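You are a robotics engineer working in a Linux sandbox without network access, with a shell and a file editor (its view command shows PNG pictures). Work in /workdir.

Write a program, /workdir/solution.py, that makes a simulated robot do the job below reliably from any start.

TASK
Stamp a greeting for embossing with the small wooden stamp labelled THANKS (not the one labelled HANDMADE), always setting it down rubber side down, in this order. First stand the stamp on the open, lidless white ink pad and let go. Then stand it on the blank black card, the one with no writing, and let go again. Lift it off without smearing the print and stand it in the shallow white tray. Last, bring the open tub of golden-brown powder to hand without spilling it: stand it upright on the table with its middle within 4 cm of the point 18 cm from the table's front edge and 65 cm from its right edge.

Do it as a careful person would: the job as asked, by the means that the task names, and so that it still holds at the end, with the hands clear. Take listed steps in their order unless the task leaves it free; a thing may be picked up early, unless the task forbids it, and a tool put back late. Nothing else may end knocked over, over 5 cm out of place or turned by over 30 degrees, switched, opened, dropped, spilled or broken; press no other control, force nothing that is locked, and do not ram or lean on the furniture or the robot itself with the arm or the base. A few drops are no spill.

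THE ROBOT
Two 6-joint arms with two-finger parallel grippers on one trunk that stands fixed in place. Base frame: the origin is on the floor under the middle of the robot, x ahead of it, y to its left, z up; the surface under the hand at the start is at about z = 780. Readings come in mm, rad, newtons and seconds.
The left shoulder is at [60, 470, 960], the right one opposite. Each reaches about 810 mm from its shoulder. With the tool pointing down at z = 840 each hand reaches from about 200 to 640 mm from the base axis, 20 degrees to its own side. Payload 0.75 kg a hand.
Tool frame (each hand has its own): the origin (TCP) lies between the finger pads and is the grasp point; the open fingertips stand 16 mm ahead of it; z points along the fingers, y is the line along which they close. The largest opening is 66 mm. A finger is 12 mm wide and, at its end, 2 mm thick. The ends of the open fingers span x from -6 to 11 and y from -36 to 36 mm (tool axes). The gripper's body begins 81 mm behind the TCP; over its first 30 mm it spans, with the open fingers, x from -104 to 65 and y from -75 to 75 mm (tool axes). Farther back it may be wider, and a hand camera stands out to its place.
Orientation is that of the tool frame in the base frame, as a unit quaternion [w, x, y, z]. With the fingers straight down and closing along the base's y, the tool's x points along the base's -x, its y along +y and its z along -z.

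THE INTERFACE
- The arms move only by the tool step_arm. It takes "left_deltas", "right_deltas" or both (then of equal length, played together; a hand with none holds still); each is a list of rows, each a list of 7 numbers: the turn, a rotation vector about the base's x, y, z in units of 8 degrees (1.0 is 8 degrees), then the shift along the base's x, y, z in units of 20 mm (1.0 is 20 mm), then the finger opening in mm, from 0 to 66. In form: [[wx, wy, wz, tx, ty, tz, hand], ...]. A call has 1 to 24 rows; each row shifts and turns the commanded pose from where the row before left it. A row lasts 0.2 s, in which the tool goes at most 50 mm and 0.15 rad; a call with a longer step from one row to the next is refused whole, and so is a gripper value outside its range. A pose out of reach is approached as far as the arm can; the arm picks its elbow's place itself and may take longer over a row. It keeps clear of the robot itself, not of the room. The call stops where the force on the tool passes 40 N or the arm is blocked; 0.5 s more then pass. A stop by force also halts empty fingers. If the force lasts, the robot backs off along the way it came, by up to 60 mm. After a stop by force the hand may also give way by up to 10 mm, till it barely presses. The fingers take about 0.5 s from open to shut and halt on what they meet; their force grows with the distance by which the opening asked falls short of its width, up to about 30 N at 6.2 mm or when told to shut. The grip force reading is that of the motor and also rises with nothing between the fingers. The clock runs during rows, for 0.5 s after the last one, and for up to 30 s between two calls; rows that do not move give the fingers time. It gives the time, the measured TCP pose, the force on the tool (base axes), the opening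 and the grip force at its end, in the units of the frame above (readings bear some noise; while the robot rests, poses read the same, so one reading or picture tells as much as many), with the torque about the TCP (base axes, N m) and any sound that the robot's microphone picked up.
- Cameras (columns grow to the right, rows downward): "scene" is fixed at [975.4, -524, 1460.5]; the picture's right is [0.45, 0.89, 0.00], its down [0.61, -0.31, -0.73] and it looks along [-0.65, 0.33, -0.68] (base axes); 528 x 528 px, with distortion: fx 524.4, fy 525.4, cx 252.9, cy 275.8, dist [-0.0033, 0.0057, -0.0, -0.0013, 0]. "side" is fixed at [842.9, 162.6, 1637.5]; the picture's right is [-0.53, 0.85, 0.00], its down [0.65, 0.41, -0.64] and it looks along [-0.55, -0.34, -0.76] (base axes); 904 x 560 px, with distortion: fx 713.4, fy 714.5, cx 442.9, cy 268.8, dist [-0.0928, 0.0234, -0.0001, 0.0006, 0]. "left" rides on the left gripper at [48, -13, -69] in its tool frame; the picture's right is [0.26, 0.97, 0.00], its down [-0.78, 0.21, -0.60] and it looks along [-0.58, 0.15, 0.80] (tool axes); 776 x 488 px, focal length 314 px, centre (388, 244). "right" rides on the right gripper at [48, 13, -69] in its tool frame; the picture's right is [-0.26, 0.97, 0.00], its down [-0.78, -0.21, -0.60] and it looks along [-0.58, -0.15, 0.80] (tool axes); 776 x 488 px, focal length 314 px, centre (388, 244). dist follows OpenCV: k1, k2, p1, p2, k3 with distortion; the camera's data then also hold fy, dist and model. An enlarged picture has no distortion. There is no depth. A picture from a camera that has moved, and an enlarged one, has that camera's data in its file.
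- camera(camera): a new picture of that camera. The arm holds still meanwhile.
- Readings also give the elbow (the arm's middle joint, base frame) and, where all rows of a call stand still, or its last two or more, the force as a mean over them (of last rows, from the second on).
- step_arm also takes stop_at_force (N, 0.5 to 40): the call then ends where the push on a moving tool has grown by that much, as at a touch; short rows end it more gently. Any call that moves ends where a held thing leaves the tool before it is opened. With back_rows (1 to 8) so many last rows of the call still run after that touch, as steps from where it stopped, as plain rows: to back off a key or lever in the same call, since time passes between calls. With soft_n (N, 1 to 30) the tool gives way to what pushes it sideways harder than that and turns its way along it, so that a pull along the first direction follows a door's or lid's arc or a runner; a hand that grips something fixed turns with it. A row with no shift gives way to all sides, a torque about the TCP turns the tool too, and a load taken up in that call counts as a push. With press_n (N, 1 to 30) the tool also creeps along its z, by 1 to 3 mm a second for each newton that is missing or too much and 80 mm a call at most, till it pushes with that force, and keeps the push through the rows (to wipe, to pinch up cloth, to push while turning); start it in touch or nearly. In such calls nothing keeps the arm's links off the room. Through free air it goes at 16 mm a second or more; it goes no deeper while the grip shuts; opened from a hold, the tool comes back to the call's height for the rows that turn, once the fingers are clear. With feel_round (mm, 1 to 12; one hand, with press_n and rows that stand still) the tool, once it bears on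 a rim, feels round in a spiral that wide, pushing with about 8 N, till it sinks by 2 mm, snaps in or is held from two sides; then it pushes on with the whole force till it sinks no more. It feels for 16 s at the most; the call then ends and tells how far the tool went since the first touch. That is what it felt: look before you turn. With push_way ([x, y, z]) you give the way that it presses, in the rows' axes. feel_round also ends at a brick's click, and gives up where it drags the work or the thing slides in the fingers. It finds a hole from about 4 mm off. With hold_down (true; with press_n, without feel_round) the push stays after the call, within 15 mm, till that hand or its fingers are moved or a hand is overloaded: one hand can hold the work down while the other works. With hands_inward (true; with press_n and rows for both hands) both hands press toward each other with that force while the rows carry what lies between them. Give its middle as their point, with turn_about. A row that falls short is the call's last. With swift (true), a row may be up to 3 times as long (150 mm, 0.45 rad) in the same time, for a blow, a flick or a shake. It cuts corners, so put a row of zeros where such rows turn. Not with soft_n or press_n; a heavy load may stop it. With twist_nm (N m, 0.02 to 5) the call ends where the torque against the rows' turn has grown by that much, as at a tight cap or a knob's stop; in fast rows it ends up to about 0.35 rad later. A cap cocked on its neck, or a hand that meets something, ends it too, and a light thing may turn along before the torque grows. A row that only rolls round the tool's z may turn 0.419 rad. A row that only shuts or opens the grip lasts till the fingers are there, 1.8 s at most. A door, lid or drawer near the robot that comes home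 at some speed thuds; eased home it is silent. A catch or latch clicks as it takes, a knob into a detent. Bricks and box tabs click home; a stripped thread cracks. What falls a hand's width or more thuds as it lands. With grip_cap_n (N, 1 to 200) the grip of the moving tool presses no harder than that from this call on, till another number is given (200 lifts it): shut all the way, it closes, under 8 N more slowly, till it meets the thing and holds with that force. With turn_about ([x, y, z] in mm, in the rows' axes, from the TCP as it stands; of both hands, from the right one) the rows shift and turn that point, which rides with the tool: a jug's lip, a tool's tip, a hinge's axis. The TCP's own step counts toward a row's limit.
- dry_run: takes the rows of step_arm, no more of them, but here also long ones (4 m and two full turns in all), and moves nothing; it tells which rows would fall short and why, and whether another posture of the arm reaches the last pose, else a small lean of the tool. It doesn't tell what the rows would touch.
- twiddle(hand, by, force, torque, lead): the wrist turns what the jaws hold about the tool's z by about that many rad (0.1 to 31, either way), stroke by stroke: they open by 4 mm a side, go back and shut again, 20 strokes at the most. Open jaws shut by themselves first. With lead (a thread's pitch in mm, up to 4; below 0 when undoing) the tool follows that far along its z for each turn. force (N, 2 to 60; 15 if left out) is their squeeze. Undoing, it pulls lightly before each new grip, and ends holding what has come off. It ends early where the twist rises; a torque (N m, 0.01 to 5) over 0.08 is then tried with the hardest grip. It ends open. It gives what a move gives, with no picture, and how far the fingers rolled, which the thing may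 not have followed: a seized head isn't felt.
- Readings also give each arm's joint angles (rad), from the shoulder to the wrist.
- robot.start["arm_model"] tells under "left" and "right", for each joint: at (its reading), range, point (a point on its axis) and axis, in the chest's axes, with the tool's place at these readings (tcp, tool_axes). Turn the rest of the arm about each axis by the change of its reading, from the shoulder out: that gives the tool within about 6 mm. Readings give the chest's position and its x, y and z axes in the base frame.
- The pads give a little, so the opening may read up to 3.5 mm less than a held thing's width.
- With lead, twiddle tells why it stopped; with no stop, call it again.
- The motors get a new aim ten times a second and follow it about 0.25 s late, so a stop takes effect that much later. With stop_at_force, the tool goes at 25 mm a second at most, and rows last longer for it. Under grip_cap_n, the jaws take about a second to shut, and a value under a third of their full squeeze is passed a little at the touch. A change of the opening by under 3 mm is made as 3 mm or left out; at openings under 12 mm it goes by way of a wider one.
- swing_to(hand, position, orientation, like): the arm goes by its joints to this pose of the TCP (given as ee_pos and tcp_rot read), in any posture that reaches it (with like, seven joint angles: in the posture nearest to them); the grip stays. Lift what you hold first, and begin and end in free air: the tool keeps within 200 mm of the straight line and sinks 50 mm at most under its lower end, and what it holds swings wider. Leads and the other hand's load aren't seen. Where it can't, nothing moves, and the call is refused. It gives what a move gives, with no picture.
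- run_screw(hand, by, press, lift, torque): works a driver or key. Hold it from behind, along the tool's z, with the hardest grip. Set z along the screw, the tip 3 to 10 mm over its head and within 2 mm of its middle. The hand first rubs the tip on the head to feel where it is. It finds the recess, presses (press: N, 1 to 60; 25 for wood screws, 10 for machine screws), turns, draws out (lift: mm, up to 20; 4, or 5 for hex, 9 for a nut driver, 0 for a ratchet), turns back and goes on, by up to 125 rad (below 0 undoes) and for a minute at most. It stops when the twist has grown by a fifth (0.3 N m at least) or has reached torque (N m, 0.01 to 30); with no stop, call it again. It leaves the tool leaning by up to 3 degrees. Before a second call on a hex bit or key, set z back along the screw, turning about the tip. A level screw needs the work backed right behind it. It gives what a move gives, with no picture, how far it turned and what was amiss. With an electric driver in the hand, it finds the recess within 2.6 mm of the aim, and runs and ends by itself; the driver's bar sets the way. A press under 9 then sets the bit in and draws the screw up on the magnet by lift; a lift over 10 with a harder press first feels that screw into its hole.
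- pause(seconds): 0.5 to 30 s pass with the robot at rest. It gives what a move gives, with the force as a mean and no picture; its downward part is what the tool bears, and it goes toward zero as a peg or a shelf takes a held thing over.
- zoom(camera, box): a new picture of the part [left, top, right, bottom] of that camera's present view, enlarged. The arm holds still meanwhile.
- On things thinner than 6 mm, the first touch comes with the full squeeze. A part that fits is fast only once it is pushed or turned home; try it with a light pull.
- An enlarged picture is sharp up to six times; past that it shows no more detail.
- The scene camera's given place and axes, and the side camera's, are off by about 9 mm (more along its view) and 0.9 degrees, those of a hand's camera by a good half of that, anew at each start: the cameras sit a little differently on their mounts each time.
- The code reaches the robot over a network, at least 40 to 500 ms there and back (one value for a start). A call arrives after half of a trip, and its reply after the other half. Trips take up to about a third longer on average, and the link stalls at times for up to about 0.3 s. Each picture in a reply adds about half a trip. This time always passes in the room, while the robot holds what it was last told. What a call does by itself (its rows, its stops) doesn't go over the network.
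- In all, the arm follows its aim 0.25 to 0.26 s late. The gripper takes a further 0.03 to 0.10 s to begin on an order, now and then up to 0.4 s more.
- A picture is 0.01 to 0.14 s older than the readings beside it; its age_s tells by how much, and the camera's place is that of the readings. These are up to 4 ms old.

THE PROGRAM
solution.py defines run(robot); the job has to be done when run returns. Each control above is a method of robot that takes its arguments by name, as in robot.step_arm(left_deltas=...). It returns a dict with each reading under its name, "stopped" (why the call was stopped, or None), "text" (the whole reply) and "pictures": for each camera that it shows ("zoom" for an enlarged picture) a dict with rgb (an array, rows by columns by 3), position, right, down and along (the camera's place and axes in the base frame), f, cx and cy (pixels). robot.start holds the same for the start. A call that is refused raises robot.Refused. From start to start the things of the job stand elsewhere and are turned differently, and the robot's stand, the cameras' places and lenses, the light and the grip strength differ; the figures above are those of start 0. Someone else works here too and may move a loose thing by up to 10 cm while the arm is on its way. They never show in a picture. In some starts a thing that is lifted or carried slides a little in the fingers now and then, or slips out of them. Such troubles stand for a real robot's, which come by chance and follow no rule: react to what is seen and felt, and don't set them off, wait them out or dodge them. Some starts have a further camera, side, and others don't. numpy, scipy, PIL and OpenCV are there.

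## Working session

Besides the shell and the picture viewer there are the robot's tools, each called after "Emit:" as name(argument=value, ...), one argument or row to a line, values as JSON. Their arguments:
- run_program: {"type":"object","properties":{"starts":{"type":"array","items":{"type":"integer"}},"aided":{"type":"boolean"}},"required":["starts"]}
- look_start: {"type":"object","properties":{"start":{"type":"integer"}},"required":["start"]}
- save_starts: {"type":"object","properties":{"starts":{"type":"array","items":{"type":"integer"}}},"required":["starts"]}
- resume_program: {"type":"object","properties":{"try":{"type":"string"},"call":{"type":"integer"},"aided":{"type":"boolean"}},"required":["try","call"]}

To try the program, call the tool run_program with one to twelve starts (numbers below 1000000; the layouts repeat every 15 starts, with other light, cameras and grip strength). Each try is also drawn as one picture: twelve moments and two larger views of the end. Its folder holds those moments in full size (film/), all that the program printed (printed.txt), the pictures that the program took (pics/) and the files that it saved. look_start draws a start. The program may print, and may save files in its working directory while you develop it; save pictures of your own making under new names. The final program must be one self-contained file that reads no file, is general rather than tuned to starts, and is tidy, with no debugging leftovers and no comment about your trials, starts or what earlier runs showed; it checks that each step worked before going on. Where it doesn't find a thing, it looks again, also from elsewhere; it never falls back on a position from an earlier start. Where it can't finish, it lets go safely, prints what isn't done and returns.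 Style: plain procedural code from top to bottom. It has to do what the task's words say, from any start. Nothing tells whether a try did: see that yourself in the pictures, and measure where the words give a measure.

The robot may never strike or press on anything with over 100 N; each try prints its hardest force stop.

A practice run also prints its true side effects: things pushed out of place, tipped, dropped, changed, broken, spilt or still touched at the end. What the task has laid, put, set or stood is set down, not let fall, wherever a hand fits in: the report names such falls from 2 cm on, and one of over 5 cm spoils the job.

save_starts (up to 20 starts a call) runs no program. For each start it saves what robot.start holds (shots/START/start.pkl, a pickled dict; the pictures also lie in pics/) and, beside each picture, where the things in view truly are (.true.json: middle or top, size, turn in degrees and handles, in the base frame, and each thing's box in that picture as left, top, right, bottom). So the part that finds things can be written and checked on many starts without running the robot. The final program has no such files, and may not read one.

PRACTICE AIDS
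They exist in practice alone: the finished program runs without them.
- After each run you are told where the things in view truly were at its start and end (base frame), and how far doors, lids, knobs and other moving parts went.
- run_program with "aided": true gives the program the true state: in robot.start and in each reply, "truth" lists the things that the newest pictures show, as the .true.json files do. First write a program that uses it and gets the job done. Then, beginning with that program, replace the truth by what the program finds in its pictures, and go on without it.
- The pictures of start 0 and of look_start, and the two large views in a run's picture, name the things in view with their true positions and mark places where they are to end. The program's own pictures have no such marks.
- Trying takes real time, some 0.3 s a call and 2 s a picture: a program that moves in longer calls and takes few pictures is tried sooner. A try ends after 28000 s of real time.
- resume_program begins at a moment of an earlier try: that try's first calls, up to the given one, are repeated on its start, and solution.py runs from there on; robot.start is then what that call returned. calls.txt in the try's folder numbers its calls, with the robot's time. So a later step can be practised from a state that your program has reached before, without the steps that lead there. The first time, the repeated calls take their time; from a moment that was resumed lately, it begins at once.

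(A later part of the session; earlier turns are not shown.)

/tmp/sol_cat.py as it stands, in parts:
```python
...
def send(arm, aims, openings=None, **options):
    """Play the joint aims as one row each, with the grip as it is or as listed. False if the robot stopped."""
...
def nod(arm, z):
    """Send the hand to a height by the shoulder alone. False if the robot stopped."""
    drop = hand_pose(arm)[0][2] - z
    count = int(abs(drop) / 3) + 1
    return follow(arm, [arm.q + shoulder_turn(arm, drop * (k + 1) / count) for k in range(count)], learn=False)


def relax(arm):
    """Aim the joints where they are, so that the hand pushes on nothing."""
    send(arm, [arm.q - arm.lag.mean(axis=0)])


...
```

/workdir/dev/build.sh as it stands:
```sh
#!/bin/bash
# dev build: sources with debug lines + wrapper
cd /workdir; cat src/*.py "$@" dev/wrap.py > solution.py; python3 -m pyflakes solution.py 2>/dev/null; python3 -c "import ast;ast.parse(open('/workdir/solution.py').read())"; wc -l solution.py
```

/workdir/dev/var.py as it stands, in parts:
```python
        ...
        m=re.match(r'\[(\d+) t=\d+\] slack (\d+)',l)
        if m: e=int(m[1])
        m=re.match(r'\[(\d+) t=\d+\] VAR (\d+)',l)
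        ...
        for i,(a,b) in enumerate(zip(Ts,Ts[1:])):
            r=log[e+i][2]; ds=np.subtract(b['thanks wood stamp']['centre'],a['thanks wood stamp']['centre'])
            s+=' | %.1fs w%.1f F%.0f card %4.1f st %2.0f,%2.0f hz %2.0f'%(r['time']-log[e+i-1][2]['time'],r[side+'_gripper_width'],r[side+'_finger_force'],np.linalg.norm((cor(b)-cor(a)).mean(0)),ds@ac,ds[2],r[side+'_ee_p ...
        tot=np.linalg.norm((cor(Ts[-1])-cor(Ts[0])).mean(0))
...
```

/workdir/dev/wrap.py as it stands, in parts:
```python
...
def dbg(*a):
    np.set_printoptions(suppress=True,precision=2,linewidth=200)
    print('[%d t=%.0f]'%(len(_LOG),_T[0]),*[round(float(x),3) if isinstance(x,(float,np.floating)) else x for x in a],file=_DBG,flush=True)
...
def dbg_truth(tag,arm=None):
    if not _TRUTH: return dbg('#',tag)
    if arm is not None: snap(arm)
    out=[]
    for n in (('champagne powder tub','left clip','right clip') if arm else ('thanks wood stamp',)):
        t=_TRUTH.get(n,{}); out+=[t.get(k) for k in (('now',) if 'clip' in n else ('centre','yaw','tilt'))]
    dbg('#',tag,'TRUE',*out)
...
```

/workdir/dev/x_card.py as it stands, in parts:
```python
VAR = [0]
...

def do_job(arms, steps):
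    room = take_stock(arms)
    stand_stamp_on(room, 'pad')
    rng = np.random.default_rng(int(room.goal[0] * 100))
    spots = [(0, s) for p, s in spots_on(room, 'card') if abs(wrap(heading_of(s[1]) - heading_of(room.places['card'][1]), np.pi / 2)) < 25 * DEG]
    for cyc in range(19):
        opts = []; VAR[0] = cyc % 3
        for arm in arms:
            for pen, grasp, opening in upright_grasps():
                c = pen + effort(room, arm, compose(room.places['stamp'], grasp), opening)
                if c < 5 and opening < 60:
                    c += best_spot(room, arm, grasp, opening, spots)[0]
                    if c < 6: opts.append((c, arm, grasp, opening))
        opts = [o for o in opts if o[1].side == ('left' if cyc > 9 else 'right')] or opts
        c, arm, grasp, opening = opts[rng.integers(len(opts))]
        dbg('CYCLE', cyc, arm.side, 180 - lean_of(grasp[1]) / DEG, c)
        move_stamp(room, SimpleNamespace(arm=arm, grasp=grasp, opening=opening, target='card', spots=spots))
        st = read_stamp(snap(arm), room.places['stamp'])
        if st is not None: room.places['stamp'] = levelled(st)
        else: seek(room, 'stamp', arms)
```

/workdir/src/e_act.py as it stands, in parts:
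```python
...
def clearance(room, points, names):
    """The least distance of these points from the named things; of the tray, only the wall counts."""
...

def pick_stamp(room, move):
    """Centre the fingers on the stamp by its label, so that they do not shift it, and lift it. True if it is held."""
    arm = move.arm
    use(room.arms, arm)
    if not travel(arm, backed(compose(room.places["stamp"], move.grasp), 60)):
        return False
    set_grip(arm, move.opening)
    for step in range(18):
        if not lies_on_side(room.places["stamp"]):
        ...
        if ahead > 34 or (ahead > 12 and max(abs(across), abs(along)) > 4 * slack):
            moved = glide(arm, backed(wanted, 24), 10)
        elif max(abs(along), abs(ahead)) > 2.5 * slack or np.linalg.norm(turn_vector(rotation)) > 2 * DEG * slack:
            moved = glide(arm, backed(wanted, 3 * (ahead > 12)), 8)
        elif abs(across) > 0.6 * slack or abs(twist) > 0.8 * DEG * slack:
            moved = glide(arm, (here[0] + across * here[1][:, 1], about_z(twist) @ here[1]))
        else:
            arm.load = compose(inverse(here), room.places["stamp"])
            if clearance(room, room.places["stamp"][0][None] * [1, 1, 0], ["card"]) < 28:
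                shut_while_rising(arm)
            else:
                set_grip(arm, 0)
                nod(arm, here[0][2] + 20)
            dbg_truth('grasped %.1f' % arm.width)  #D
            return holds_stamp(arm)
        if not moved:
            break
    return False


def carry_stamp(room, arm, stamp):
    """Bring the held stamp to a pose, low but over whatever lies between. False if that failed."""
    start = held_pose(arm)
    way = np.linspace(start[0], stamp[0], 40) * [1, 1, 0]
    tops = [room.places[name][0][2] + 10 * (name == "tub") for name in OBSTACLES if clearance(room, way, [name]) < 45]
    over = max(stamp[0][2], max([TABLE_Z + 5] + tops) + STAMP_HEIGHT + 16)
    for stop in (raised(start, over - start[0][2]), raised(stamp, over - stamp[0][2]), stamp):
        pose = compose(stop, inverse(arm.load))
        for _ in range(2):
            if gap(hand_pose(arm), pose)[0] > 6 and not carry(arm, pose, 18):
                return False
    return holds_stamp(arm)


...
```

```bash
cd /workdir && python3 - <<'EOF'
s=open('dev/x_card.py').read()
job=s[s.index('def do_job'):].replace('VAR[0] = cyc % 3','VAR[0] = 3 + cyc % 2').replace('range(19)','range(21)').replace('cyc > 9','cyc > 10')
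src=open('src/e_act.py').read()
pk=src[src.index('def pick_stamp'):src.index('def carry_stamp')]
a=pk.index('            if clearance(room, room.places["stamp"][0]'); b=pk.index("            dbg_truth('grasped")
pk=pk[:a]+'''            dbg('slack 0')
            send(arm, [arm.aim], [0], grip_cap_n=2)
            dbg('light', arm.width)
            nod(arm, here[0][2] + 20)
            send(arm, [arm.aim], grip_cap_n=200)
            dbg('VAR', VAR[0])
'''+pk[b:]
pk=pk.replace('''        if not moved:
            break
''','''        if not moved:
            break
        if VAR[0] == 3 and ahead < 34: relax(arm)
''')
open('dev/x_card.py','w').write('\nVAR=[3]\n'+pk+job)
EOF
dev/build.sh dev/x_card.py; sed -i 's/e=int(m\[1\])$/e=int(m[1])/; s/side=.left. if .left_deltas. in log\[e-1\]\[1\] else .right./side="left" if "left_deltas" in log[e][1] else "right"/' dev/var.py; python3 - <<'EOF'
s=open('/workdir/dev/var.py').read()
s=s.replace("""r['time']-log[e+i-1][2]['time']""","r['time']-pv['time']").replace("log[e+i-1][2][side+'_ee_pos'][2]","pv[side+'_ee_pos'][2]").replace("r=log[e+i][2];","r=log[e+i][2]; pv=log[e+i-1][2] if 'time' in log[e+i-1][2] else log[e+i-2][2];")
open('/workdir/dev/var.py','w').write(s)
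EOF
```

```text
1447 solution.py
```

Emit:
run_program(
  starts=[16,8],
  aided=true,
)

```text
start 16: the program ran to its end; ended at 1037 s after 992 calls; force stops 0; side effects: harm booked: smeared (blank black card, law emboss: 0.0 to 0.884); blank black card was pushed out of place; picture: runs/017_start16/film.png
truly, at the start (base frame, mm): thanks wood stamp middle [438.0, -215.0, 793.0], turned 27.0 degrees; clear ink pad middle [312.0, -153.0, 787.0], turned -86.0 degrees; blank black card middle [350.0, -20.0, 780.0], its own corners [[315.0, 19.0, 780.0], [319.0, -63.0, 780.0], [385.0, -59.0, 780.0], [381.0, 23.0, 780.0]], 100% lying open; powder catch tray middle [332.0, 186.0, 791.0], turned 155.0 degrees; champagne powder tub middle [547.0, -239.0, 807.0], turned 116.0 degrees; table front strip top [325.0, -150.0, 780.0], turned -90.0 degrees; thank you stamp middle [550.0, 119.0, 788.0], turned -90.0 degrees; left clip middle [569.0, -285.0, 822.0], turned to 62.0 degrees (shut 0.0, open 95.0); right clip middle [524.0, -192.0, 816.0], turned to 96.0 degrees (shut 0.0, open 95.0); love stamp middle [568.0, 127.0, 788.0], turned -90.0 degrees; big dandelion stamp middle [579.0, 69.0, 788.0], turned -90.0 degrees; second dandelion stamp middle [580.0, 88.0, 788.0], turned -90.0 degrees; hello stamp middle [589.0, 141.0, 788.0], turned -90.0 degrees; clear stamp sheet middle [608.0, 117.0, 786.0], turned -66.0 degrees; powder spoon middle [500.0, -535.0, 787.0], turned 82.0 degrees; wish stamp middle [626.0, 151.0, 788.0], turned -90.0 degrees
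truly, at the end (base frame, mm): thanks wood stamp middle [350.0, -19.0, 793.0], turned -73.0 degrees; clear ink pad middle [308.0, -165.0, 787.0], turned -90.0 degrees; blank black card middle [316.0, -74.0, 780.0], its own corners [[287.0, -31.0, 780.0], [280.0, -112.0, 780.0], [346.0, -118.0, 780.0], [353.0, -36.0, 780.0]], 100% lying open; powder catch tray middle [332.0, 186.0, 791.0], turned 155.0 degrees; champagne powder tub middle [547.0, -239.0, 807.0], turned 116.0 degrees; table front strip top [325.0, -150.0, 780.0], turned -90.0 degrees; powder spoon middle [500.0, -535.0, 787.0], turned 82.0 degrees; kraft gift tag middle [510.0, 465.0, 780.0], its own corners [[485.0, 491.0, 780.0], [490.0, 421.0, 780.0], [536.0, 425.0, 780.0], [531.0, 494.0, 780.0]], 100% lying open; blank cream card middle [515.0, 350.0, 780.0], its own corners [[485.0, 397.0, 780.0], [479.0, 307.0, 780.0], [545.0, 303.0, 780.0], [551.0, 392.0, 780.0]], 100% lying open; white gift tag middle [510.0, 575.0, 780.0], its own corners [[490.0, 605.0, 780.0], [484.0, 535.0, 780.0], [529.0, 531.0, 780.0], [535.0, 601.0, 780.0]], 100% lying open; left clip middle [569.0, -285.0, 822.0], turned to 62.0 degrees (shut 0.0, open 95.0); heat tool middle [575.0, -651.0, 805.0], turned -82.0 degrees; coral ink lid middle [620.0, 350.0, 793.0], turned -94.0 degrees; fine brush middle [485.0, -710.0, 785.0], turned -88.0 degrees; coral ink pad middle [620.0, 350.0, 787.0], turned -94.0 degrees; handmade wood stamp middle [610.0, 550.0, 793.0], turned -98.0 degrees
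truly, parts that move: left clip turns from 0 (shut) to 95 (open) degrees: 62 at the start, 62 to 62 on the way, 62 at the end; right clip turns from 0 (shut) to 95 (open) degrees: 96 at the start, 96 to 96 on the way, 96 at the end; heat tool switch slides from 0 (shut) to 8 (open) mm: 0 at the start, 0 to 0 on the way, 0 at the end
Not done: stand the stamp on the ink pad; stand it on the black card; stand it in the tray; fetch the tub.

start 8: the program ran to its end; ended at 1008 s after 842 calls; force stops 0; side effects: harm booked: smeared (blank black card, law emboss: 0.0 to 0.432); picture: runs/017_start8/film.png
truly, at the start (base frame, mm): thanks wood stamp middle [373.0, -288.0, 793.0], turned -44.0 degrees; clear ink pad middle [288.0, -182.0, 787.0], turned -13.0 degrees; blank black card middle [350.0, -70.0, 780.0], its own corners [[315.0, -31.0, 780.0], [319.0, -113.0, 780.0], [385.0, -109.0, 780.0], [381.0, -27.0, 780.0]], 100% lying open; powder catch tray middle [379.0, 168.0, 791.0], turned 86.0 degrees; champagne powder tub middle [659.0, -328.0, 807.0], turned -93.0 degrees; table front strip top [325.0, -200.0, 780.0], turned -90.0 degrees; big dandelion stamp middle [579.0, 19.0, 788.0], turned -90.0 degrees; love stamp middle [568.0, 77.0, 788.0], turned -90.0 degrees; second dandelion stamp middle [580.0, 38.0, 788.0], turned -90.0 degrees; right clip middle [656.0, -381.0, 816.0], turned to 96.0 degrees (shut 0.0, open 95.0); powder spoon middle [500.0, -585.0, 787.0], turned 82.0 degrees; clear stamp sheet middle [608.0, 67.0, 786.0], turned -66.0 degrees; left clip middle [662.0, -277.0, 822.0], turned to 62.0 degrees (shut 0.0, open 95.0); wish stamp middle [626.0, 101.0, 788.0], turned -90.0 degrees; sage ink lid middle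 [620.0, 185.0, 793.0], turned -85.0 degrees; sage ink pad middle [620.0, 185.0, 787.0], turned -85.0 degrees
truly, at the end (base frame, mm): thanks wood stamp middle [352.0, -69.0, 794.0], turned -67.0 degrees; clear ink pad middle [291.0, -173.0, 787.0], turned -12.0 degrees; blank black card middle [338.0, -76.0, 780.0], its own corners [[298.0, -42.0, 780.0], [313.0, -123.0, 780.0], [378.0, -111.0, 780.0], [363.0, -30.0, 780.0]], 100% lying open; powder catch tray middle [379.0, 168.0, 791.0], turned 86.0 degrees; champagne powder tub middle [659.0, -328.0, 807.0], turned -93.0 degrees; table front strip top [325.0, -200.0, 780.0], turned -90.0 degrees; kraft gift tag middle [510.0, 415.0, 780.0], its own corners [[485.0, 441.0, 780.0], [490.0, 371.0, 780.0], [536.0, 375.0, 780.0], [531.0, 444.0, 780.0]], 100% lying open; powder spoon middle [500.0, -585.0, 787.0], turned 82.0 degrees; white gift tag middle [510.0, 525.0, 780.0], its own corners [[490.0, 555.0, 780.0], [484.0, 485.0, 780.0], [529.0, 481.0, 780.0], [535.0, 551.0, 780.0]], 100% lying open; blank cream card middle [515.0, 300.0, 780.0], its own corners [[485.0, 347.0, 780.0], [479.0, 257.0, 780.0], [545.0, 253.0, 780.0], [551.0, 342.0, 780.0]], 100% lying open; handmade wood stamp middle [610.0, 500.0, 793.0], turned -98.0 degrees; coral ink lid middle [620.0, 300.0, 793.0], turned -94.0 degrees; heat tool middle [575.0, -701.0, 805.0], turned -82.0 degrees; coral ink pad middle [620.0, 300.0, 787.0], turned -94.0 degrees; right clip middle [656.0, -381.0, 816.0], turned to 96.0 degrees (shut 0.0, open 95.0); fine brush middle [485.0, -760.0, 785.0], turned -88.0 degrees
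truly, parts that move: right clip turns from 0 (shut) to 95 (open) degrees: 96 at the start, 96 to 96 on the way, 96 at the end; left clip turns from 0 (shut) to 95 (open) degrees: 62 at the start, 62 to 62 on the way, 62 at the end; heat tool switch slides from 0 (shut) to 8 (open) mm: 0 at the start, 0 to 0 on the way, 0 at the end
Not done: stand the stamp on the ink pad; stand it on the black card; stand it in the tray; fetch the tub.
```

```bash
cd /workdir && wc -l src/*.py dev/*.py && cat src/a_head.py src/b_geom.py
```

```text
    83 src/a_head.py
   287 src/b_geom.py
   208 src/c_cam.py
   243 src/d_see.py
   521 src/e_act.py
    62 dev/ba0.py
    92 dev/ba1.py
    32 dev/base.py
    29 dev/cal.py
    21 dev/cardlog.py
    18 dev/col.py
    13 dev/cov.py
    15 dev/det.py
    14 dev/det2.py
    24 dev/e1.py
    13 dev/e2.py
    21 dev/e3.py
    17 dev/ev.py
    71 dev/fing.py
    44 dev/fitm.py
    13 dev/hull.py
    19 dev/lag.py
    34 dev/lib.py
    16 dev/lift.py
    12 dev/lift2.py
    25 dev/lift3.py
    24 dev/meas.py
    14 dev/meas2.py
    17 dev/mont.py
    21 dev/mos.py
    12 dev/mos2.py
    15 dev/padv.py
    32 dev/plan.py
    16 dev/pow.py
     7 dev/q1.py
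    20 dev/r1.py
     7 dev/r2.py
    16 dev/rep.py
    10 dev/show.py
    10 dev/showlog.py
    12 dev/t1.py
    16 dev/t2.py
    29 dev/t3.py
    14 dev/tr.py
    12 dev/tubv.py
    25 dev/var.py
    25 dev/var2.py
    43 dev/wrap.py
    62 dev/x_card.py
    11 dev/x_moved.py
  2417 total
"""Ink the THANKS stamp, print the black card, lay the stamp in the tray, fetch the powder.

The hand cameras first survey the table. Those pictures also calibrate the arms:
the fingertips fix each camera on its hand, and the wood grain, matched from
picture to picture, gives the offsets of the joints. Every grasp and every
setting down is then aimed from close by and checked afterwards.

Lengths are in mm and angles in rad. A pose is a pair (position, rotation matrix).
"""
from types import SimpleNamespace

import cv2
import numpy as np
from scipy.ndimage import map_coordinates
from scipy.optimize import least_squares, minimize

DEG = np.pi / 180
UP = np.array([0.0, 0.0, 1.0])
TABLE_Z = 780.0
WORK_MIDDLE, WORK_SPAN = (500.0, -100.0), (340.0, 560.0)
GOAL_FROM_FRONT, GOAL_FROM_RIGHT, GOAL_RADIUS = 180.0, 650.0, 40.0

# The gripper: its full opening and that for the tub's wall, and the middle of the fingers' end edge in tool axes.
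WIDE_OPEN, PINCH_OPENING = 66.0, 28.0
TIP = np.array([3.7, 0.0, 14.9])
# Outline edges of a finger (end, back, front); y counts outward from half the opening.
FINGER_EDGES = np.array([[[7.12, -0.24, 14.9], [0.36, -0.24, 14.9]],
                         [[-1.83, -0.06, 12.9], [-9.78, 2.05, -10.1]],
                         [[9.03, 2.62, 12.9], [13.13, 11.11, -7.1]]])
FINGER_HULL = np.array([[10, -1.5, 16.5], [-3, -1.5, 16.5], [10, 3, 16.5], [-3, 3, 16.5],
                        [17, 1, -22], [-16, 1, -22], [17, 19, -22], [-16, 19, -22],
                        [29, 4, -60], [-30, 4, -60], [29, 38, -60], [-30, 38, -60]], float)
# Outer corners of the hand's camera and body.
HAND_CORNERS = np.array([[70, -35, -54], [70, 35, -54], [60, -35, -92], [60, 35, -92], [70, 0, -54],
                         [-104, -40, -81], [-104, 40, -81], [-104, 0, -81], [0, -75, -81], [0, 75, -81]], float)

# The arms: dead travel of each joint's friction, its least step, and how far the wrist may be sent.
JOINT_PLAY = np.array([7.0, 26.0, 13.0, 8.0, 8.0, 6.0]) / 1000
JOINT_STEP = np.array([0.8, 1.0, 1.5, 2.5, 2.5, 3.0]) / 1000
MAX_REACH = 582.0
PARK = {"left": (330.0, 420.0, 1020.0), "right": (330.0, -480.0, 1020.0)}
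# Viewpoints of the survey: x, y, z, heading and outward tilt (degrees).
SURVEY = {"right": [(320, -480, 1030, -10, -27), (390, -640, 1030, -45, -10), (340, -800, 1000, -70, -15),
                    (400, -600, 910, -70, 0), (400, -430, 890, 30, 10), (540, -400, 1020, 10, 5),
                    (520, -230, 1000, 20, 10), (370, -160, 1010, 15, -20), (310, -230, 1010, 5, -27),
                    (400, -130, 1000, 70, 0), (380, -100, 900, 50, 20), (400, -230, 890, -20, 0)],
          "left": [(320, 330, 1030, 0, -27), (440, 250, 1020, -10, -10), (310, 90, 990, -20, -22),
                   (400, 100, 1000, -80, 0), (390, -30, 910, -55, 25), (340, 40, 900, -20, 5),
                   (420, 200, 900, -60, 0)]}
# Where to aim the camera about a thing's last place, one after the other.
SEARCH_SHIFTS = [(0, 0), (-80, 0), (80, 0), (0, -110), (0, 110), (-90, -110), (-90, 110), (100, -110), (100, 110), (170, 0)]
# The planning cost of a place from which the stamp cannot be taken on.
DEAD_END = 25.0

# The things. Each has its own axes: x along its length, z up, the origin in the middle of its top.
STAMP_SIZE, STAMP_HEIGHT = (50.0, 28.0), 26.0
TUB_RIM, TUB_CORNER, TUB_HEIGHT = (100.0, 67.0), 12.0, 42.0
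# For each thing: outline, height of its top and of the face to stand the stamp on, and the size of that face.
THINGS = {"stamp": SimpleNamespace(size=STAMP_SIZE, top=STAMP_HEIGHT),
          "pad": SimpleNamespace(size=(98.0, 68.0), top=15.0, floor=15.0, room=(77.0, 47.0)),
          "card": SimpleNamespace(size=(82.0, 66.0), top=0.4, floor=0.4, room=(82.0, 66.0)),
          "tray": SimpleNamespace(size=(189.0, 140.0), top=21.0, floor=3.0, room=(135.0, 88.0)),
          "tub": SimpleNamespace(size=(110.0, 126.0), top=TUB_HEIGHT)}
OBSTACLES = ("pad", "tray", "tub")
# How they look from above: a height, and zones (colour, least share of it, outline, hole) that must all fit.
LOOKS = {"pad": (11.0, [("blank", 0.6, (70, 41), None), ("white", 0.5, (94, 64), (70, 41)),
                        ("cool", 0.1, (94, 64), (80, 50)), ("not white", 0.5, (122, 92), (102, 72))]),
         "card": (0.0, [("black", 0.5, (79, 63), None), ("not black", 0.5, (103, 87), (85, 69))]),
         "tray": (19.0, [("white", 0.5, (183, 134), None), ("white", 0.5, (183, 134), (160, 110)),
                         ("not white", 0.5, (215, 166), (193, 144))]),
         "tub": (30.0, [("powder", 0.4, (88, 55), None), ("not powder", 0.5, (124, 90), (98, 65)),
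                        ("red", 0.05, (50, 122), (60, 90))])}
# The outlines of the letters T, H, A (with its hole), N, K and S on the label, as x, y in tenths of a mm.
LETTERS = [[-116, 46, -158, 46, -158, 29, -146, 29, -146, -46, -127, -46, -127, 29, -116, 29],
           [-110, 46, -110, -46, -91, -46, -91, -5, -82, -5, -82, -46, -62, -46, -62, 46, -82, 46, -82, 13,
            -91, 13, -91, 46],
           [-47, 46, -56, -46, -38, -46, -37, -31, -26, -31, -24, -46, -6, -46, -15, 46],
           [-31, 30, -27, -16, -35, -16],
           [1, 46, 1, -46, 20, -46, 20, -3, 29, -46, 48, -46, 48, 46, 30, 46, 29, 6, 21, 46],
           [57, 46, 57, -46, 76, -46, 76, -4, 87, -46, 106, -46, 93, 3, 104, 46, 85, 46, 76, 12, 76, 46],
           [128, 48, 118, 45, 112, 40, 108, 33, 108, 21, 113, 7, 134, -14, 136, -27, 132, -30, 127, -28,
            126, -12, 108, -12, 108, -27, 115, -42, 124, -46, 136, -47, 145, -44, 150, -39, 154, -27,
            154, -13, 149, -1, 129, 19, 126, 27, 128, 31, 133, 31, 135, 20, 153, 20, 152, 35, 147, 43, 138, 47]]

# ---------------------------------------------------------------- geometry

def turn(vector):
    return cv2.Rodrigues(np.asarray(vector, float))[0]


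def turn_vector(rotation):
    angle = np.arccos(np.clip((np.trace(rotation) - 1) / 2, -1, 1))
    skew = (rotation - rotation.T)[[2, 0, 1], [1, 2, 0]] / 2
    return skew / max(np.sinc(angle / np.pi), 1e-9)


def about_z(angle):
    c, s = np.cos(angle), np.sin(angle)
    return np.array([[c, -s, 0], [s, c, 0], [0, 0, 1.0]])


def about_y(angle):
    c, s = np.cos(angle), np.sin(angle)
    return np.array([[c, 0, s], [0, 1.0, 0], [-s, 0, c]])


def about_x(angle):
    c, s = np.cos(angle), np.sin(angle)
    return np.array([[1.0, 0, 0], [0, c, -s], [0, s, c]])


def wrap(angle, period=2 * np.pi):
    return (angle + period / 2) % period - period / 2


def compose(a, b):
    return a[0] + a[1] @ b[0], a[1] @ b[1]


def inverse(pose):
    return -pose[1].T @ pose[0], pose[1].T


def placed(pose, points):
    return pose[0] + points @ pose[1].T


def raised(pose, height):
    return pose[0] + height * UP, pose[1]


def backed(pose, distance):
    return pose[0] - distance * pose[1][:, 2], pose[1]


def hand_rotation(heading, tilt=0.0):
    """Fingers down, closing across the heading, their tips swung out along it by tilt."""
    return about_z(heading) @ about_y(np.pi - tilt)


def heading_of(rotation):
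    return np.arctan2(-rotation[0, 1], rotation[1, 1])


def lean_of(rotation):
    return np.arccos(np.clip(rotation[2, 2], -1, 1))


def box_points(size, z_range):
    return np.array([[x * size[0] / 2, y * size[1] / 2, z] for x in (-1, 1) for y in (-1, 1) for z in z_range])


def outline_distance(x, y, size, corner=0.0):
    """Signed distance from a rounded rectangle about the origin; below zero inside."""
    dx, dy = np.abs(x) - size[0] / 2 + corner, np.abs(y) - size[1] / 2 + corner
    return np.hypot(np.maximum(dx, 0), np.maximum(dy, 0)) + np.minimum(np.maximum(dx, dy), 0) - corner


def ramp(value, zero_at, one_at):
    return np.clip((value - zero_at) / (one_at - zero_at), 0, 1)


# ---------------------------------------------------------------- the arms

def forward(arm, q):
    upper = about_z(q[0]) @ about_y(q[1])
    fore = upper @ about_y(q[2])
    tool = fore @ about_z(q[3]) @ about_y(q[4]) @ about_z(q[5])
    return arm.shoulder + np.c_[upper[:, 2], fore[:, 2], tool[:, 2]] @ arm.links, tool


def joints(arm, pose):
    """Waist, shoulder, elbow and the three wrist angles for a pose, with the elbow up."""
    upper, fore, hand = arm.links
    wrist = pose[0] - hand * pose[1][:, 2] - arm.shoulder
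    bend = np.arccos(np.clip((wrist @ wrist - upper ** 2 - fore ** 2) / (2 * upper * fore), -1, 1))
    waist = np.arctan2(wrist[1], wrist[0])
    lean = np.arctan2(np.hypot(*wrist[:2]), wrist[2]) - np.arctan2(fore * np.sin(bend), upper + fore * np.cos(bend))
    rest = (about_z(waist) @ about_y(lean + bend)).T @ pose[1]
    return np.array([waist, lean, bend, np.arctan2(rest[1, 2], rest[0, 2]), lean_of(rest),
                     np.arctan2(rest[2, 1], -rest[2, 0])])


def true_pose(arm, q):
    position, rotation = forward(arm, q + arm.offsets[:6])
    return position + arm.offsets[6:], rotation


def joints_for(arm, pose):
    return joints(arm, (pose[0] - arm.offsets[6:], pose[1])) - arm.offsets[:6]


def read_pose(reply, side):
    w, *axis = reply[side + "_tcp_rot"]
    length = np.linalg.norm(axis)
    return np.array(reply[side + "_ee_pos"], float), turn(np.array(axis) / length * 2 * np.arctan2(length, w))


def camera_pose(picture):
    u, _, v = np.linalg.svd(np.c_[picture["right"], picture["down"], picture["along"]])
    return np.array(picture["position"], float), u @ v


def finger_hulls(opening):
    return [(FINGER_HULL + [0, opening / 2, 0]) * [1, sign, 1] for sign in (-1, 1)]


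def new_arm(robot, side):
    start, model = robot.start, robot.start["arm_model"][side]
    chain = np.array([model["point"][1], model["point"][3], model["point"][5], model["tcp"]])
    pose = read_pose(start, side)
    mount = compose(inverse(pose), camera_pose(start["pictures"][side]))
    arm = SimpleNamespace(robot=robot, side=side, shoulder=chain[0] + start["chest position"],
                          links=np.linalg.norm(np.diff(chain, axis=0), axis=1), offsets=np.zeros(9),
                          given_mount=mount, mount=mount, wood=None, load=None, grip=WIDE_OPEN,
                          width=start[side + "_gripper_width"], lag=np.array([-JOINT_PLAY, JOINT_PLAY]) / 2)
    arm.q = joints(arm, pose)
    arm.aim = arm.q.copy()
    return arm


def hand_pose(arm):
    return true_pose(arm, arm.q)


def strain(arm, pose):
    """How awkward a pose is for the arm; infinite where it should not be sent."""
    wrist = pose[0] - arm.links[2] * pose[1][:, 2] - arm.shoulder - arm.offsets[6:]
    reach = np.linalg.norm(wrist)
    q = np.abs(joints_for(arm, pose))
    heading = abs(heading_of(pose[1]))
    if not 230 < reach < MAX_REACH or q[3] > 1.5 or not 0.3 < q[4] < 2.05 or q[5] > 2.7 or heading > 125 * DEG:
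        return np.inf
    return 3 * ramp(reach, 545, MAX_REACH) ** 2 + 2 * ramp(q[4], 0.6, 0.3) + 2 * ramp(heading, 80 * DEG, 125 * DEG)


def send(arm, aims, openings=None, **options):
    """Play the joint aims as one row each, with the grip as it is or as listed. False if the robot stopped."""
    rows, last = [], forward(arm, arm.aim)
    for aim, opening in zip(aims, openings or [arm.grip] * len(aims)):
        pose = forward(arm, aim)
        shift, spin = pose[0] - last[0], turn_vector(pose[1] @ last[1].T)
        parts = int(max(np.linalg.norm(shift) / 48, np.linalg.norm(spin) / 0.145)) + 1
        rows += [[*(spin / parts / (8 * DEG)).tolist(), *(shift / parts / 20).tolist(), float(opening)]] * parts
        last, arm.grip = pose, opening
    for first in range(0, len(rows), 24):
        reply = arm.robot.step_arm(**{arm.side + "_deltas": rows[first:first + 24]}, **options)
        arm.q, arm.shoulder_reading = joints(arm, read_pose(reply, arm.side)), reply[arm.side + "_joint angles"][1]
        arm.width = reply[arm.side + "_gripper_width"]
        if reply["stopped"]:
            arm.aim = arm.q - arm.lag.mean(axis=0)
            return False
    arm.aim = aims[-1]
    return True


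def follow(arm, path, learn=True):
    """Lead the joints along a path, each aimed ahead by the lag that its friction causes."""
    aims, aim, anchor, way = [], arm.aim, arm.q, np.zeros(6)
    for q in path:
        moving = np.abs(q - anchor) > JOINT_STEP
        way = np.where(moving, np.sign(q - anchor), way)
        anchor = np.where(moving, q, anchor)
        aim = np.where(way == 0, aim, q - np.where(way > 0, *arm.lag))
        aims.append(aim)
    if not send(arm, aims + [aim] * 2):
        return False
    if learn:
        arm.lag += 0.7 * np.clip(arm.q - path[-1], -0.015, 0.015) * (way != 0) * np.where([way > 0, way < 0], 1, 0.5)
        play = np.clip(arm.lag[1] - arm.lag[0], 0.5 * JOINT_PLAY, 1.6 * JOINT_PLAY)
        arm.lag = np.where(way < 0, [arm.lag[1] - play, arm.lag[1]], [arm.lag[0], arm.lag[0] + play])
    return True


def between(arm, start, end, share):
    """A pose on the way: the wrist goes straight as seen from above and the hand turns past 'ahead'."""
    swing = heading_of(end[1]) - heading_of(start[1])
    rest = turn_vector(about_z(-swing) @ end[1] @ start[1].T)
    rotation = about_z(share * swing) @ turn(share * rest) @ start[1]
    bulge = arm.links[2] * (rotation[:, 2] - (1 - share) * start[1][:, 2] - share * end[1][:, 2])
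    return (1 - share) * start[0] + share * end[0] + bulge * [1, 1, 0], rotation


def gap(start, end):
    """Distance and angle between two poses."""
    swing = heading_of(end[1]) - heading_of(start[1])
    rest = turn_vector(about_z(-swing) @ end[1] @ start[1].T)
    return np.linalg.norm(end[0] - start[0]), np.hypot(swing, np.linalg.norm(rest))


def glide(arm, pose, pace=30.0):
    """One move to a pose, at pace mm a row. False if the robot stopped."""
    start = hand_pose(arm)
    distance, angle = gap(start, pose)
    count = int(max(distance, angle * 270) / pace) + 1
    return follow(arm, [joints_for(arm, between(arm, start, pose, (k + 1) / count)) for k in range(count)])


def settle(arm, pose, within=2.0, pace=10.0, tries=5):
    """Go to a pose and correct until the hand is there. False if it stays clearly off."""
    for attempt in range(tries):
        distance, angle = gap(hand_pose(arm), pose)
        if distance < within and angle < within * DEG:
            return True
        if (attempt > 2 and distance > within + 8) or not glide(arm, pose, pace):
            return False
    return gap(hand_pose(arm), pose)[0] < within + 2


def shoulder_turn(arm, drop):
    """The change of the joints that lowers the hand by the shoulder alone, so that it keeps its line."""
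    return np.array([0, drop / np.hypot(*(hand_pose(arm)[0] - arm.shoulder)[:2]), 0, 0, 0, 0])


def swung(arm, pose, height):
    """A pose moved up along the arc on which the shoulder alone lifts the hand."""
    outward = (pose[0] - arm.shoulder) * [1, 1, 0]
    return pose[0] + height * (UP + outward * (arm.shoulder[2] - pose[0][2]) / (outward @ outward)), pose[1]


def nod(arm, z):
    """Send the hand to a height by the shoulder alone. False if the robot stopped."""
    drop = hand_pose(arm)[0][2] - z
    count = int(abs(drop) / 3) + 1
    return follow(arm, [arm.q + shoulder_turn(arm, drop * (k + 1) / count) for k in range(count)], learn=False)


def relax(arm):
    """Aim the joints where they are, so that the hand pushes on nothing."""
    send(arm, [arm.q - arm.lag.mean(axis=0)])


def set_grip(arm, opening):
    send(arm, [arm.aim], [opening])


def travel(arm, pose):
    """Take the hand to a pose, well above all things while it goes sideways. False if it keeps being stopped."""
    over = TABLE_Z + 100
    for _ in range(3):
        here = hand_pose(arm)
        distance, angle = gap((here[0] * [1, 1, 0], here[1]), (pose[0] * [1, 1, 0], pose[1]))
        stops = [pose]
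        if distance > 25 or angle > 15 * DEG:
            stops = ([raised(here, over - here[0][2])] * int(here[0][2] < over - 10)
                     + [raised(pose, over - pose[0][2])] * int(pose[0][2] < over - 10) + stops)
        if all(glide(arm, stop) for stop in stops):
            return True
    return False


def park(arm):
    pose = np.array(PARK[arm.side]), hand_rotation(0)
    if gap(hand_pose(arm), pose)[0] > 40:
        travel(arm, pose)


def viewpoint(arm, point):
    """The easiest pose from which the hand's camera has a point in clear view, and its cost."""
    distance, slant = (220, 20 * DEG) if arm.load is None else (175, 9 * DEG)
    sight = about_y(-slant) @ [0, -arm.mount[0][1] / 120, 1]
    bearing, now = np.arctan2(*(point - arm.shoulder)[1::-1]), heading_of(hand_pose(arm)[1])
    best = np.inf, None
    for heading in bearing + np.arange(-40, 41, 20) * DEG:
        for tilt in np.arange(-30, 41, 10) * DEG:
            rotation = hand_rotation(heading, tilt)
            pose = point - rotation @ (arm.mount[0] + distance * sight), rotation
            cost = strain(arm, pose) + 4 * (tilt + 5 * DEG) ** 2 + 0.3 * abs(heading - now)
            best = min(best, (cost, pose), key=lambda option: option[0])
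    return best
```

```bash
cd /workdir && cat src/c_cam.py
```

```text
# ---------------------------------------------------------------- pictures and calibration

def snap(arm):
    """A view from the hand's camera."""
    picture = arm.robot.camera(camera=arm.side)["pictures"][arm.side]
    lens = np.array([[picture["f"], 0, picture["cx"] - 0.5], [0, picture["f"], picture["cy"] - 0.5], [0, 0, 1]])
    arm.q = joints(arm, compose(camera_pose(picture), inverse(arm.given_mount)))
    return SimpleNamespace(arm=arm, rgb=np.asarray(picture["rgb"], np.uint8), lens=lens, q=arm.q,
                           width=arm.width, load=arm.load)


def eye(view):
    return compose(true_pose(view.arm, view.q), view.arm.mount)


def project(lens, camera, points):
    local = (points - camera[0]) @ camera[1]
    return (local / np.maximum(local[..., 2:], 1.0)) @ lens[:2].T


def onto_level(lens, camera, pixels, z):
    rays = np.c_[pixels, np.ones(len(pixels))] @ np.linalg.inv(lens).T @ camera[1].T
    return camera[0] + rays * ((z - camera[0][2]) / np.minimum(rays[:, 2:], -1e-3))


def free_part(view):
    """1 where a picture shows the room, 0 where the fingers or the stamp are in the way."""
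    free = np.ones(view.rgb.shape[:2], np.float32)
    hulls = finger_hulls(view.width)
    if view.load is not None:
        hulls.append(placed(view.load, box_points(np.add(STAMP_SIZE, 4), (-STAMP_HEIGHT - 1, 1))))
    for hull in hulls:
        corners = project(view.lens, view.arm.mount, hull).clip(-20000, 20000)
        cv2.fillConvexPoly(free, cv2.convexHull(corners.round().astype(np.int32)), 0)
    return free


def flatten(view, image, corner, step, shape, slant=3.0):
    """An image of the view laid flat at the corner's height (columns along x, rows along y), and where it holds."""
    position, rotation = eye(view)
    warp = view.lens @ rotation.T @ np.c_[[step, 0, 0], [0, step, 0], corner - position]
    flags = cv2.INTER_LINEAR | cv2.WARP_INVERSE_MAP
    flat = cv2.warpPerspective(image, warp, shape[::-1], flags=flags)
    seen = cv2.warpPerspective(free_part(view), warp, shape[::-1], flags=flags) > 0.99
    rows, columns = np.ogrid[:shape[0], :shape[1]]
    away = np.hypot(corner[0] + columns * step - position[0], corner[1] + rows * step - position[1])
    ahead = warp[2, 0] * columns + warp[2, 1] * rows + warp[2, 2] > 0
    return flat, seen & ahead & (away < slant * (position[2] - corner[2]))


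def wood_colour(views):
    """The colour that most of the table shows in these views."""
    samples = []
    for view in views:
        flat, seen = flatten(view, view.rgb, np.array([300.0, -900.0, TABLE_Z]), 6.0, (240, 34), slant=1.5)
        samples.append(flat[seen].astype(float))
    samples = np.concatenate(samples)
    samples = samples[samples[:, 0] > 1.1 * samples[:, 2] + 3]
    return np.median(samples[samples[:, 0] > 0.6 * np.percentile(samples[:, 0], 80)], axis=0)


def tones(view):
    """Lightness, warmth and redness as against the table's wood (on a log scale), and overexposure."""
    smooth = cv2.GaussianBlur(view.rgb.astype(np.float32), (0, 0), 1.0)
    red, green, blue = cv2.split(np.log((smooth + 8) / (view.arm.wood + 8).astype(np.float32)))
    return np.dstack([green, red - blue, red - green, ramp(smooth[..., 0], 244, 252)])


def calibrate_mount(arm, views):
    """Fix the camera on its hand from the outline of the fingers. False if they are not made out."""
    backdrop = np.sort([view.rgb[..., 0] for view in views], axis=0)[-2].astype(float)
    lens = views[0].lens
    edges = np.array([(FINGER_EDGES + [0, views[0].width / 2, 0]) * [1, sign, 1] for sign in (-1, 1)])

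    def mount(x):
        return arm.given_mount[0] + x[:3], turn(x[3:]) @ arm.given_mount[1]

    def outline(x):
        ends = project(lens, mount(x), edges)
        normals = (ends[:, :, 1] - ends[:, :, 0])[..., ::-1] * [1, -1]
        outward = np.sum(normals * (ends.mean(axis=2) - ends.mean(axis=(1, 2))[:, None]), axis=2, keepdims=True)
        normals *= np.sign(outward) / np.linalg.norm(normals, axis=2, keepdims=True)
        shares = np.linspace(0, 1, 12)[:, None]
        points = ends[:, :, :1] * (1 - shares) + ends[:, :, 1:] * shares
        return points.reshape(-1, 2), np.repeat(normals.reshape(-1, 2), 12, axis=0)

    def misfit(x, found, good):
        points, normals = outline(x)
        return np.r_[np.sum((found - points) * normals, axis=1)[good], x[:3] / 50, x[3:] / (1.0 * DEG)]

    x = np.zeros(6)
    for span in (55, 35, 20, 10, 5, 4):
        points, normals = outline(x)
        steps = np.arange(span, -span, -0.25)
        line = points[:, None] + steps[:, None] * normals[:, None]
        values = map_coordinates(backdrop, [line[..., 1], line[..., 0]], order=1, mode="nearest")
        light, dark = np.median(values[:, :6], axis=1), np.percentile(values, 15, axis=1)
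        first = np.argmax(values < (light + dark)[:, None] / 2, axis=1)
        good = (first > 0) & (light > 1.6 * dark + 10)
        before, after = np.take_along_axis(values, np.c_[first - 1, first], axis=1).T
        depth = steps[first] + 0.25 * ((light + dark) / 2 - after) / np.maximum(before - after, 1e-3)
        found = points + depth[:, None] * normals
        x = least_squares(misfit, x, args=(found, good), loss="soft_l1", f_scale=span / 8, x_scale="jac").x
    if np.sum(np.abs(misfit(x, found, good)[:-6]) < 1.0) < 50:
        return False
    arm.mount = mount(x)
    return True


def grain_features(view):
    """Distinct spots of the table's wood: their pixels, rough places and descriptors."""
    position = eye(view)[0]
    step = np.clip((position[2] - TABLE_Z) / 300, 0.8, 1.1)
    corner, shape = np.array([170.0, position[1] - 380, TABLE_Z]), (int(760 / step), int(480 / step))
    flat, seen = flatten(view, tones(view), corner, step, shape, slant=1.7)
    light, warm = flat[..., 0], flat[..., 1]
    weight = (seen & (light > -0.6) & (np.abs(cv2.GaussianBlur(warm, (0, 0), 3)) < 0.13)).astype(np.float32)
    mean = cv2.GaussianBlur(light * weight, (0, 0), 7) / (cv2.GaussianBlur(weight, (0, 0), 7) + 1e-6)
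    grain = (light - mean) * weight
    grain /= np.sqrt(cv2.GaussianBlur(grain ** 2, (0, 0), 10) + 0.008 ** 2)
    grey = np.clip(128 + 45 * grain, 0, 255).astype(np.uint8)
    sift = cv2.SIFT_create(nfeatures=2500, contrastThreshold=0.01, edgeThreshold=20)
    spots = sift.detect(grey, cv2.erode(weight, np.ones((9, 9))).astype(np.uint8))
    spots = [cv2.KeyPoint(*spot.pt, spot.size, 0, 0, spot.octave) for spot in {s.pt: s for s in spots}.values()]
    if len(spots) < 30:
        return None
    spots, descriptors = sift.compute(grey, spots)
    places = corner + np.c_[[spot.pt for spot in spots], np.zeros(len(spots))] * step
    return project(view.lens, eye(view), places), places[:, :2].astype(np.float32), descriptors


def match_grain(a, b, radius):
    """The pixels of spots that two views share, or None."""
    unlike = (a[2] ** 2).sum(axis=1)[:, None] + (b[2] ** 2).sum(axis=1) - 2 * a[2] @ b[2].T
    apart = np.maximum(np.abs(a[1][:, :1] - b[1][:, 0]), np.abs(a[1][:, 1:] - b[1][:, 1]))
    unlike[apart > radius] = np.inf
    best, second = np.partition(unlike, 1, axis=1)[:, :2].T
    mine = np.flatnonzero((best < 0.6 * second) & np.isfinite(second))
    theirs = unlike[mine].argmin(axis=1)
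    if len(mine) < 12:
        return None
    agree = cv2.findHomography(a[1][mine], b[1][theirs], cv2.RANSAC, 2.0)[1]
    if agree is None or agree.sum() < 12:
        return None
    keep = np.flatnonzero(agree)
    keep = keep[::len(keep) // 60 + 1]
    return a[0][mine[keep]], b[0][theirs[keep]]


def calibrate_joints(arms, views, radius):
    """Fit the joints' offsets so that all views agree on the table top; gives the mismatch that is left."""
    features = [grain_features(view) for view in views]
    pairs = []
    for i, a in enumerate(features):
        for j, b in enumerate(features[:i]):
            if a and b and np.linalg.norm(a[1].mean(axis=0) - b[1].mean(axis=0)) < 380:
                shared = match_grain(a, b, radius)
                pairs += [(i, j, *shared)] if shared else []
    if any(sum(views[i].arm is arm for i, *_ in pairs) < 3 for arm in arms):
        return np.inf
    spread = np.tile([0.7 * DEG, 0.7 * DEG, 0.7 * DEG, 3 * DEG, 3 * DEG, 3 * DEG, 4, 4, 4], len(arms))

    def mismatch(x):
        for arm, offsets in zip(arms, (x * spread).reshape(len(arms), -1)):
            arm.offsets = offsets
        cameras = [eye(view) for view in views]
        return np.concatenate([(onto_level(views[i].lens, cameras[i], mine, TABLE_Z)
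                                - onto_level(views[j].lens, cameras[j], theirs, TABLE_Z))[:, :2].ravel()
                               for i, j, mine, theirs in pairs])

    x = np.concatenate([arm.offsets for arm in arms]) / spread
    for scale in (8.0, 2.0, 0.7):
        x = least_squares(lambda x: np.r_[mismatch(x), np.repeat(x / 4, 30)], x, loss="cauchy", f_scale=scale,
                          max_nfev=12).x
    return np.median(np.abs(mismatch(x)))


def use(arms, arm):
    """Get the other hand out of this one's way."""
    for other in arms:
        if other is not arm:
            park(other)


def survey(arms, round_number):
    """Views of the whole table from both hands; each round looks from slightly different places."""
    views = []
    for arm in arms:
        use(arms, arm)
        set_grip(arm, WIDE_OPEN)
        for x, y, z, heading, tilt in SURVEY[arm.side]:
            place = np.array([x, y, z]) + round_number * np.array([-15, -np.sign(y) * 15, -10])
            pose = place, hand_rotation((heading + 12 * round_number) * DEG, tilt * DEG)
            if strain(arm, pose) < np.inf and travel(arm, pose):
                views.append(snap(arm))
    return views


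def calibrate(arms, views):
    """Calibrate cameras and joints on the views of a survey. False if they do not come to agree."""
    for arm in arms:
        own = [view for view in views if view.arm is arm]
        if len(own) < 4 or not calibrate_mount(arm, own):
            return False
        arm.wood = wood_colour(own)
    calibrate_joints(arms, views, 70)
    return calibrate_joints(arms, views, 15) < 1.5
```

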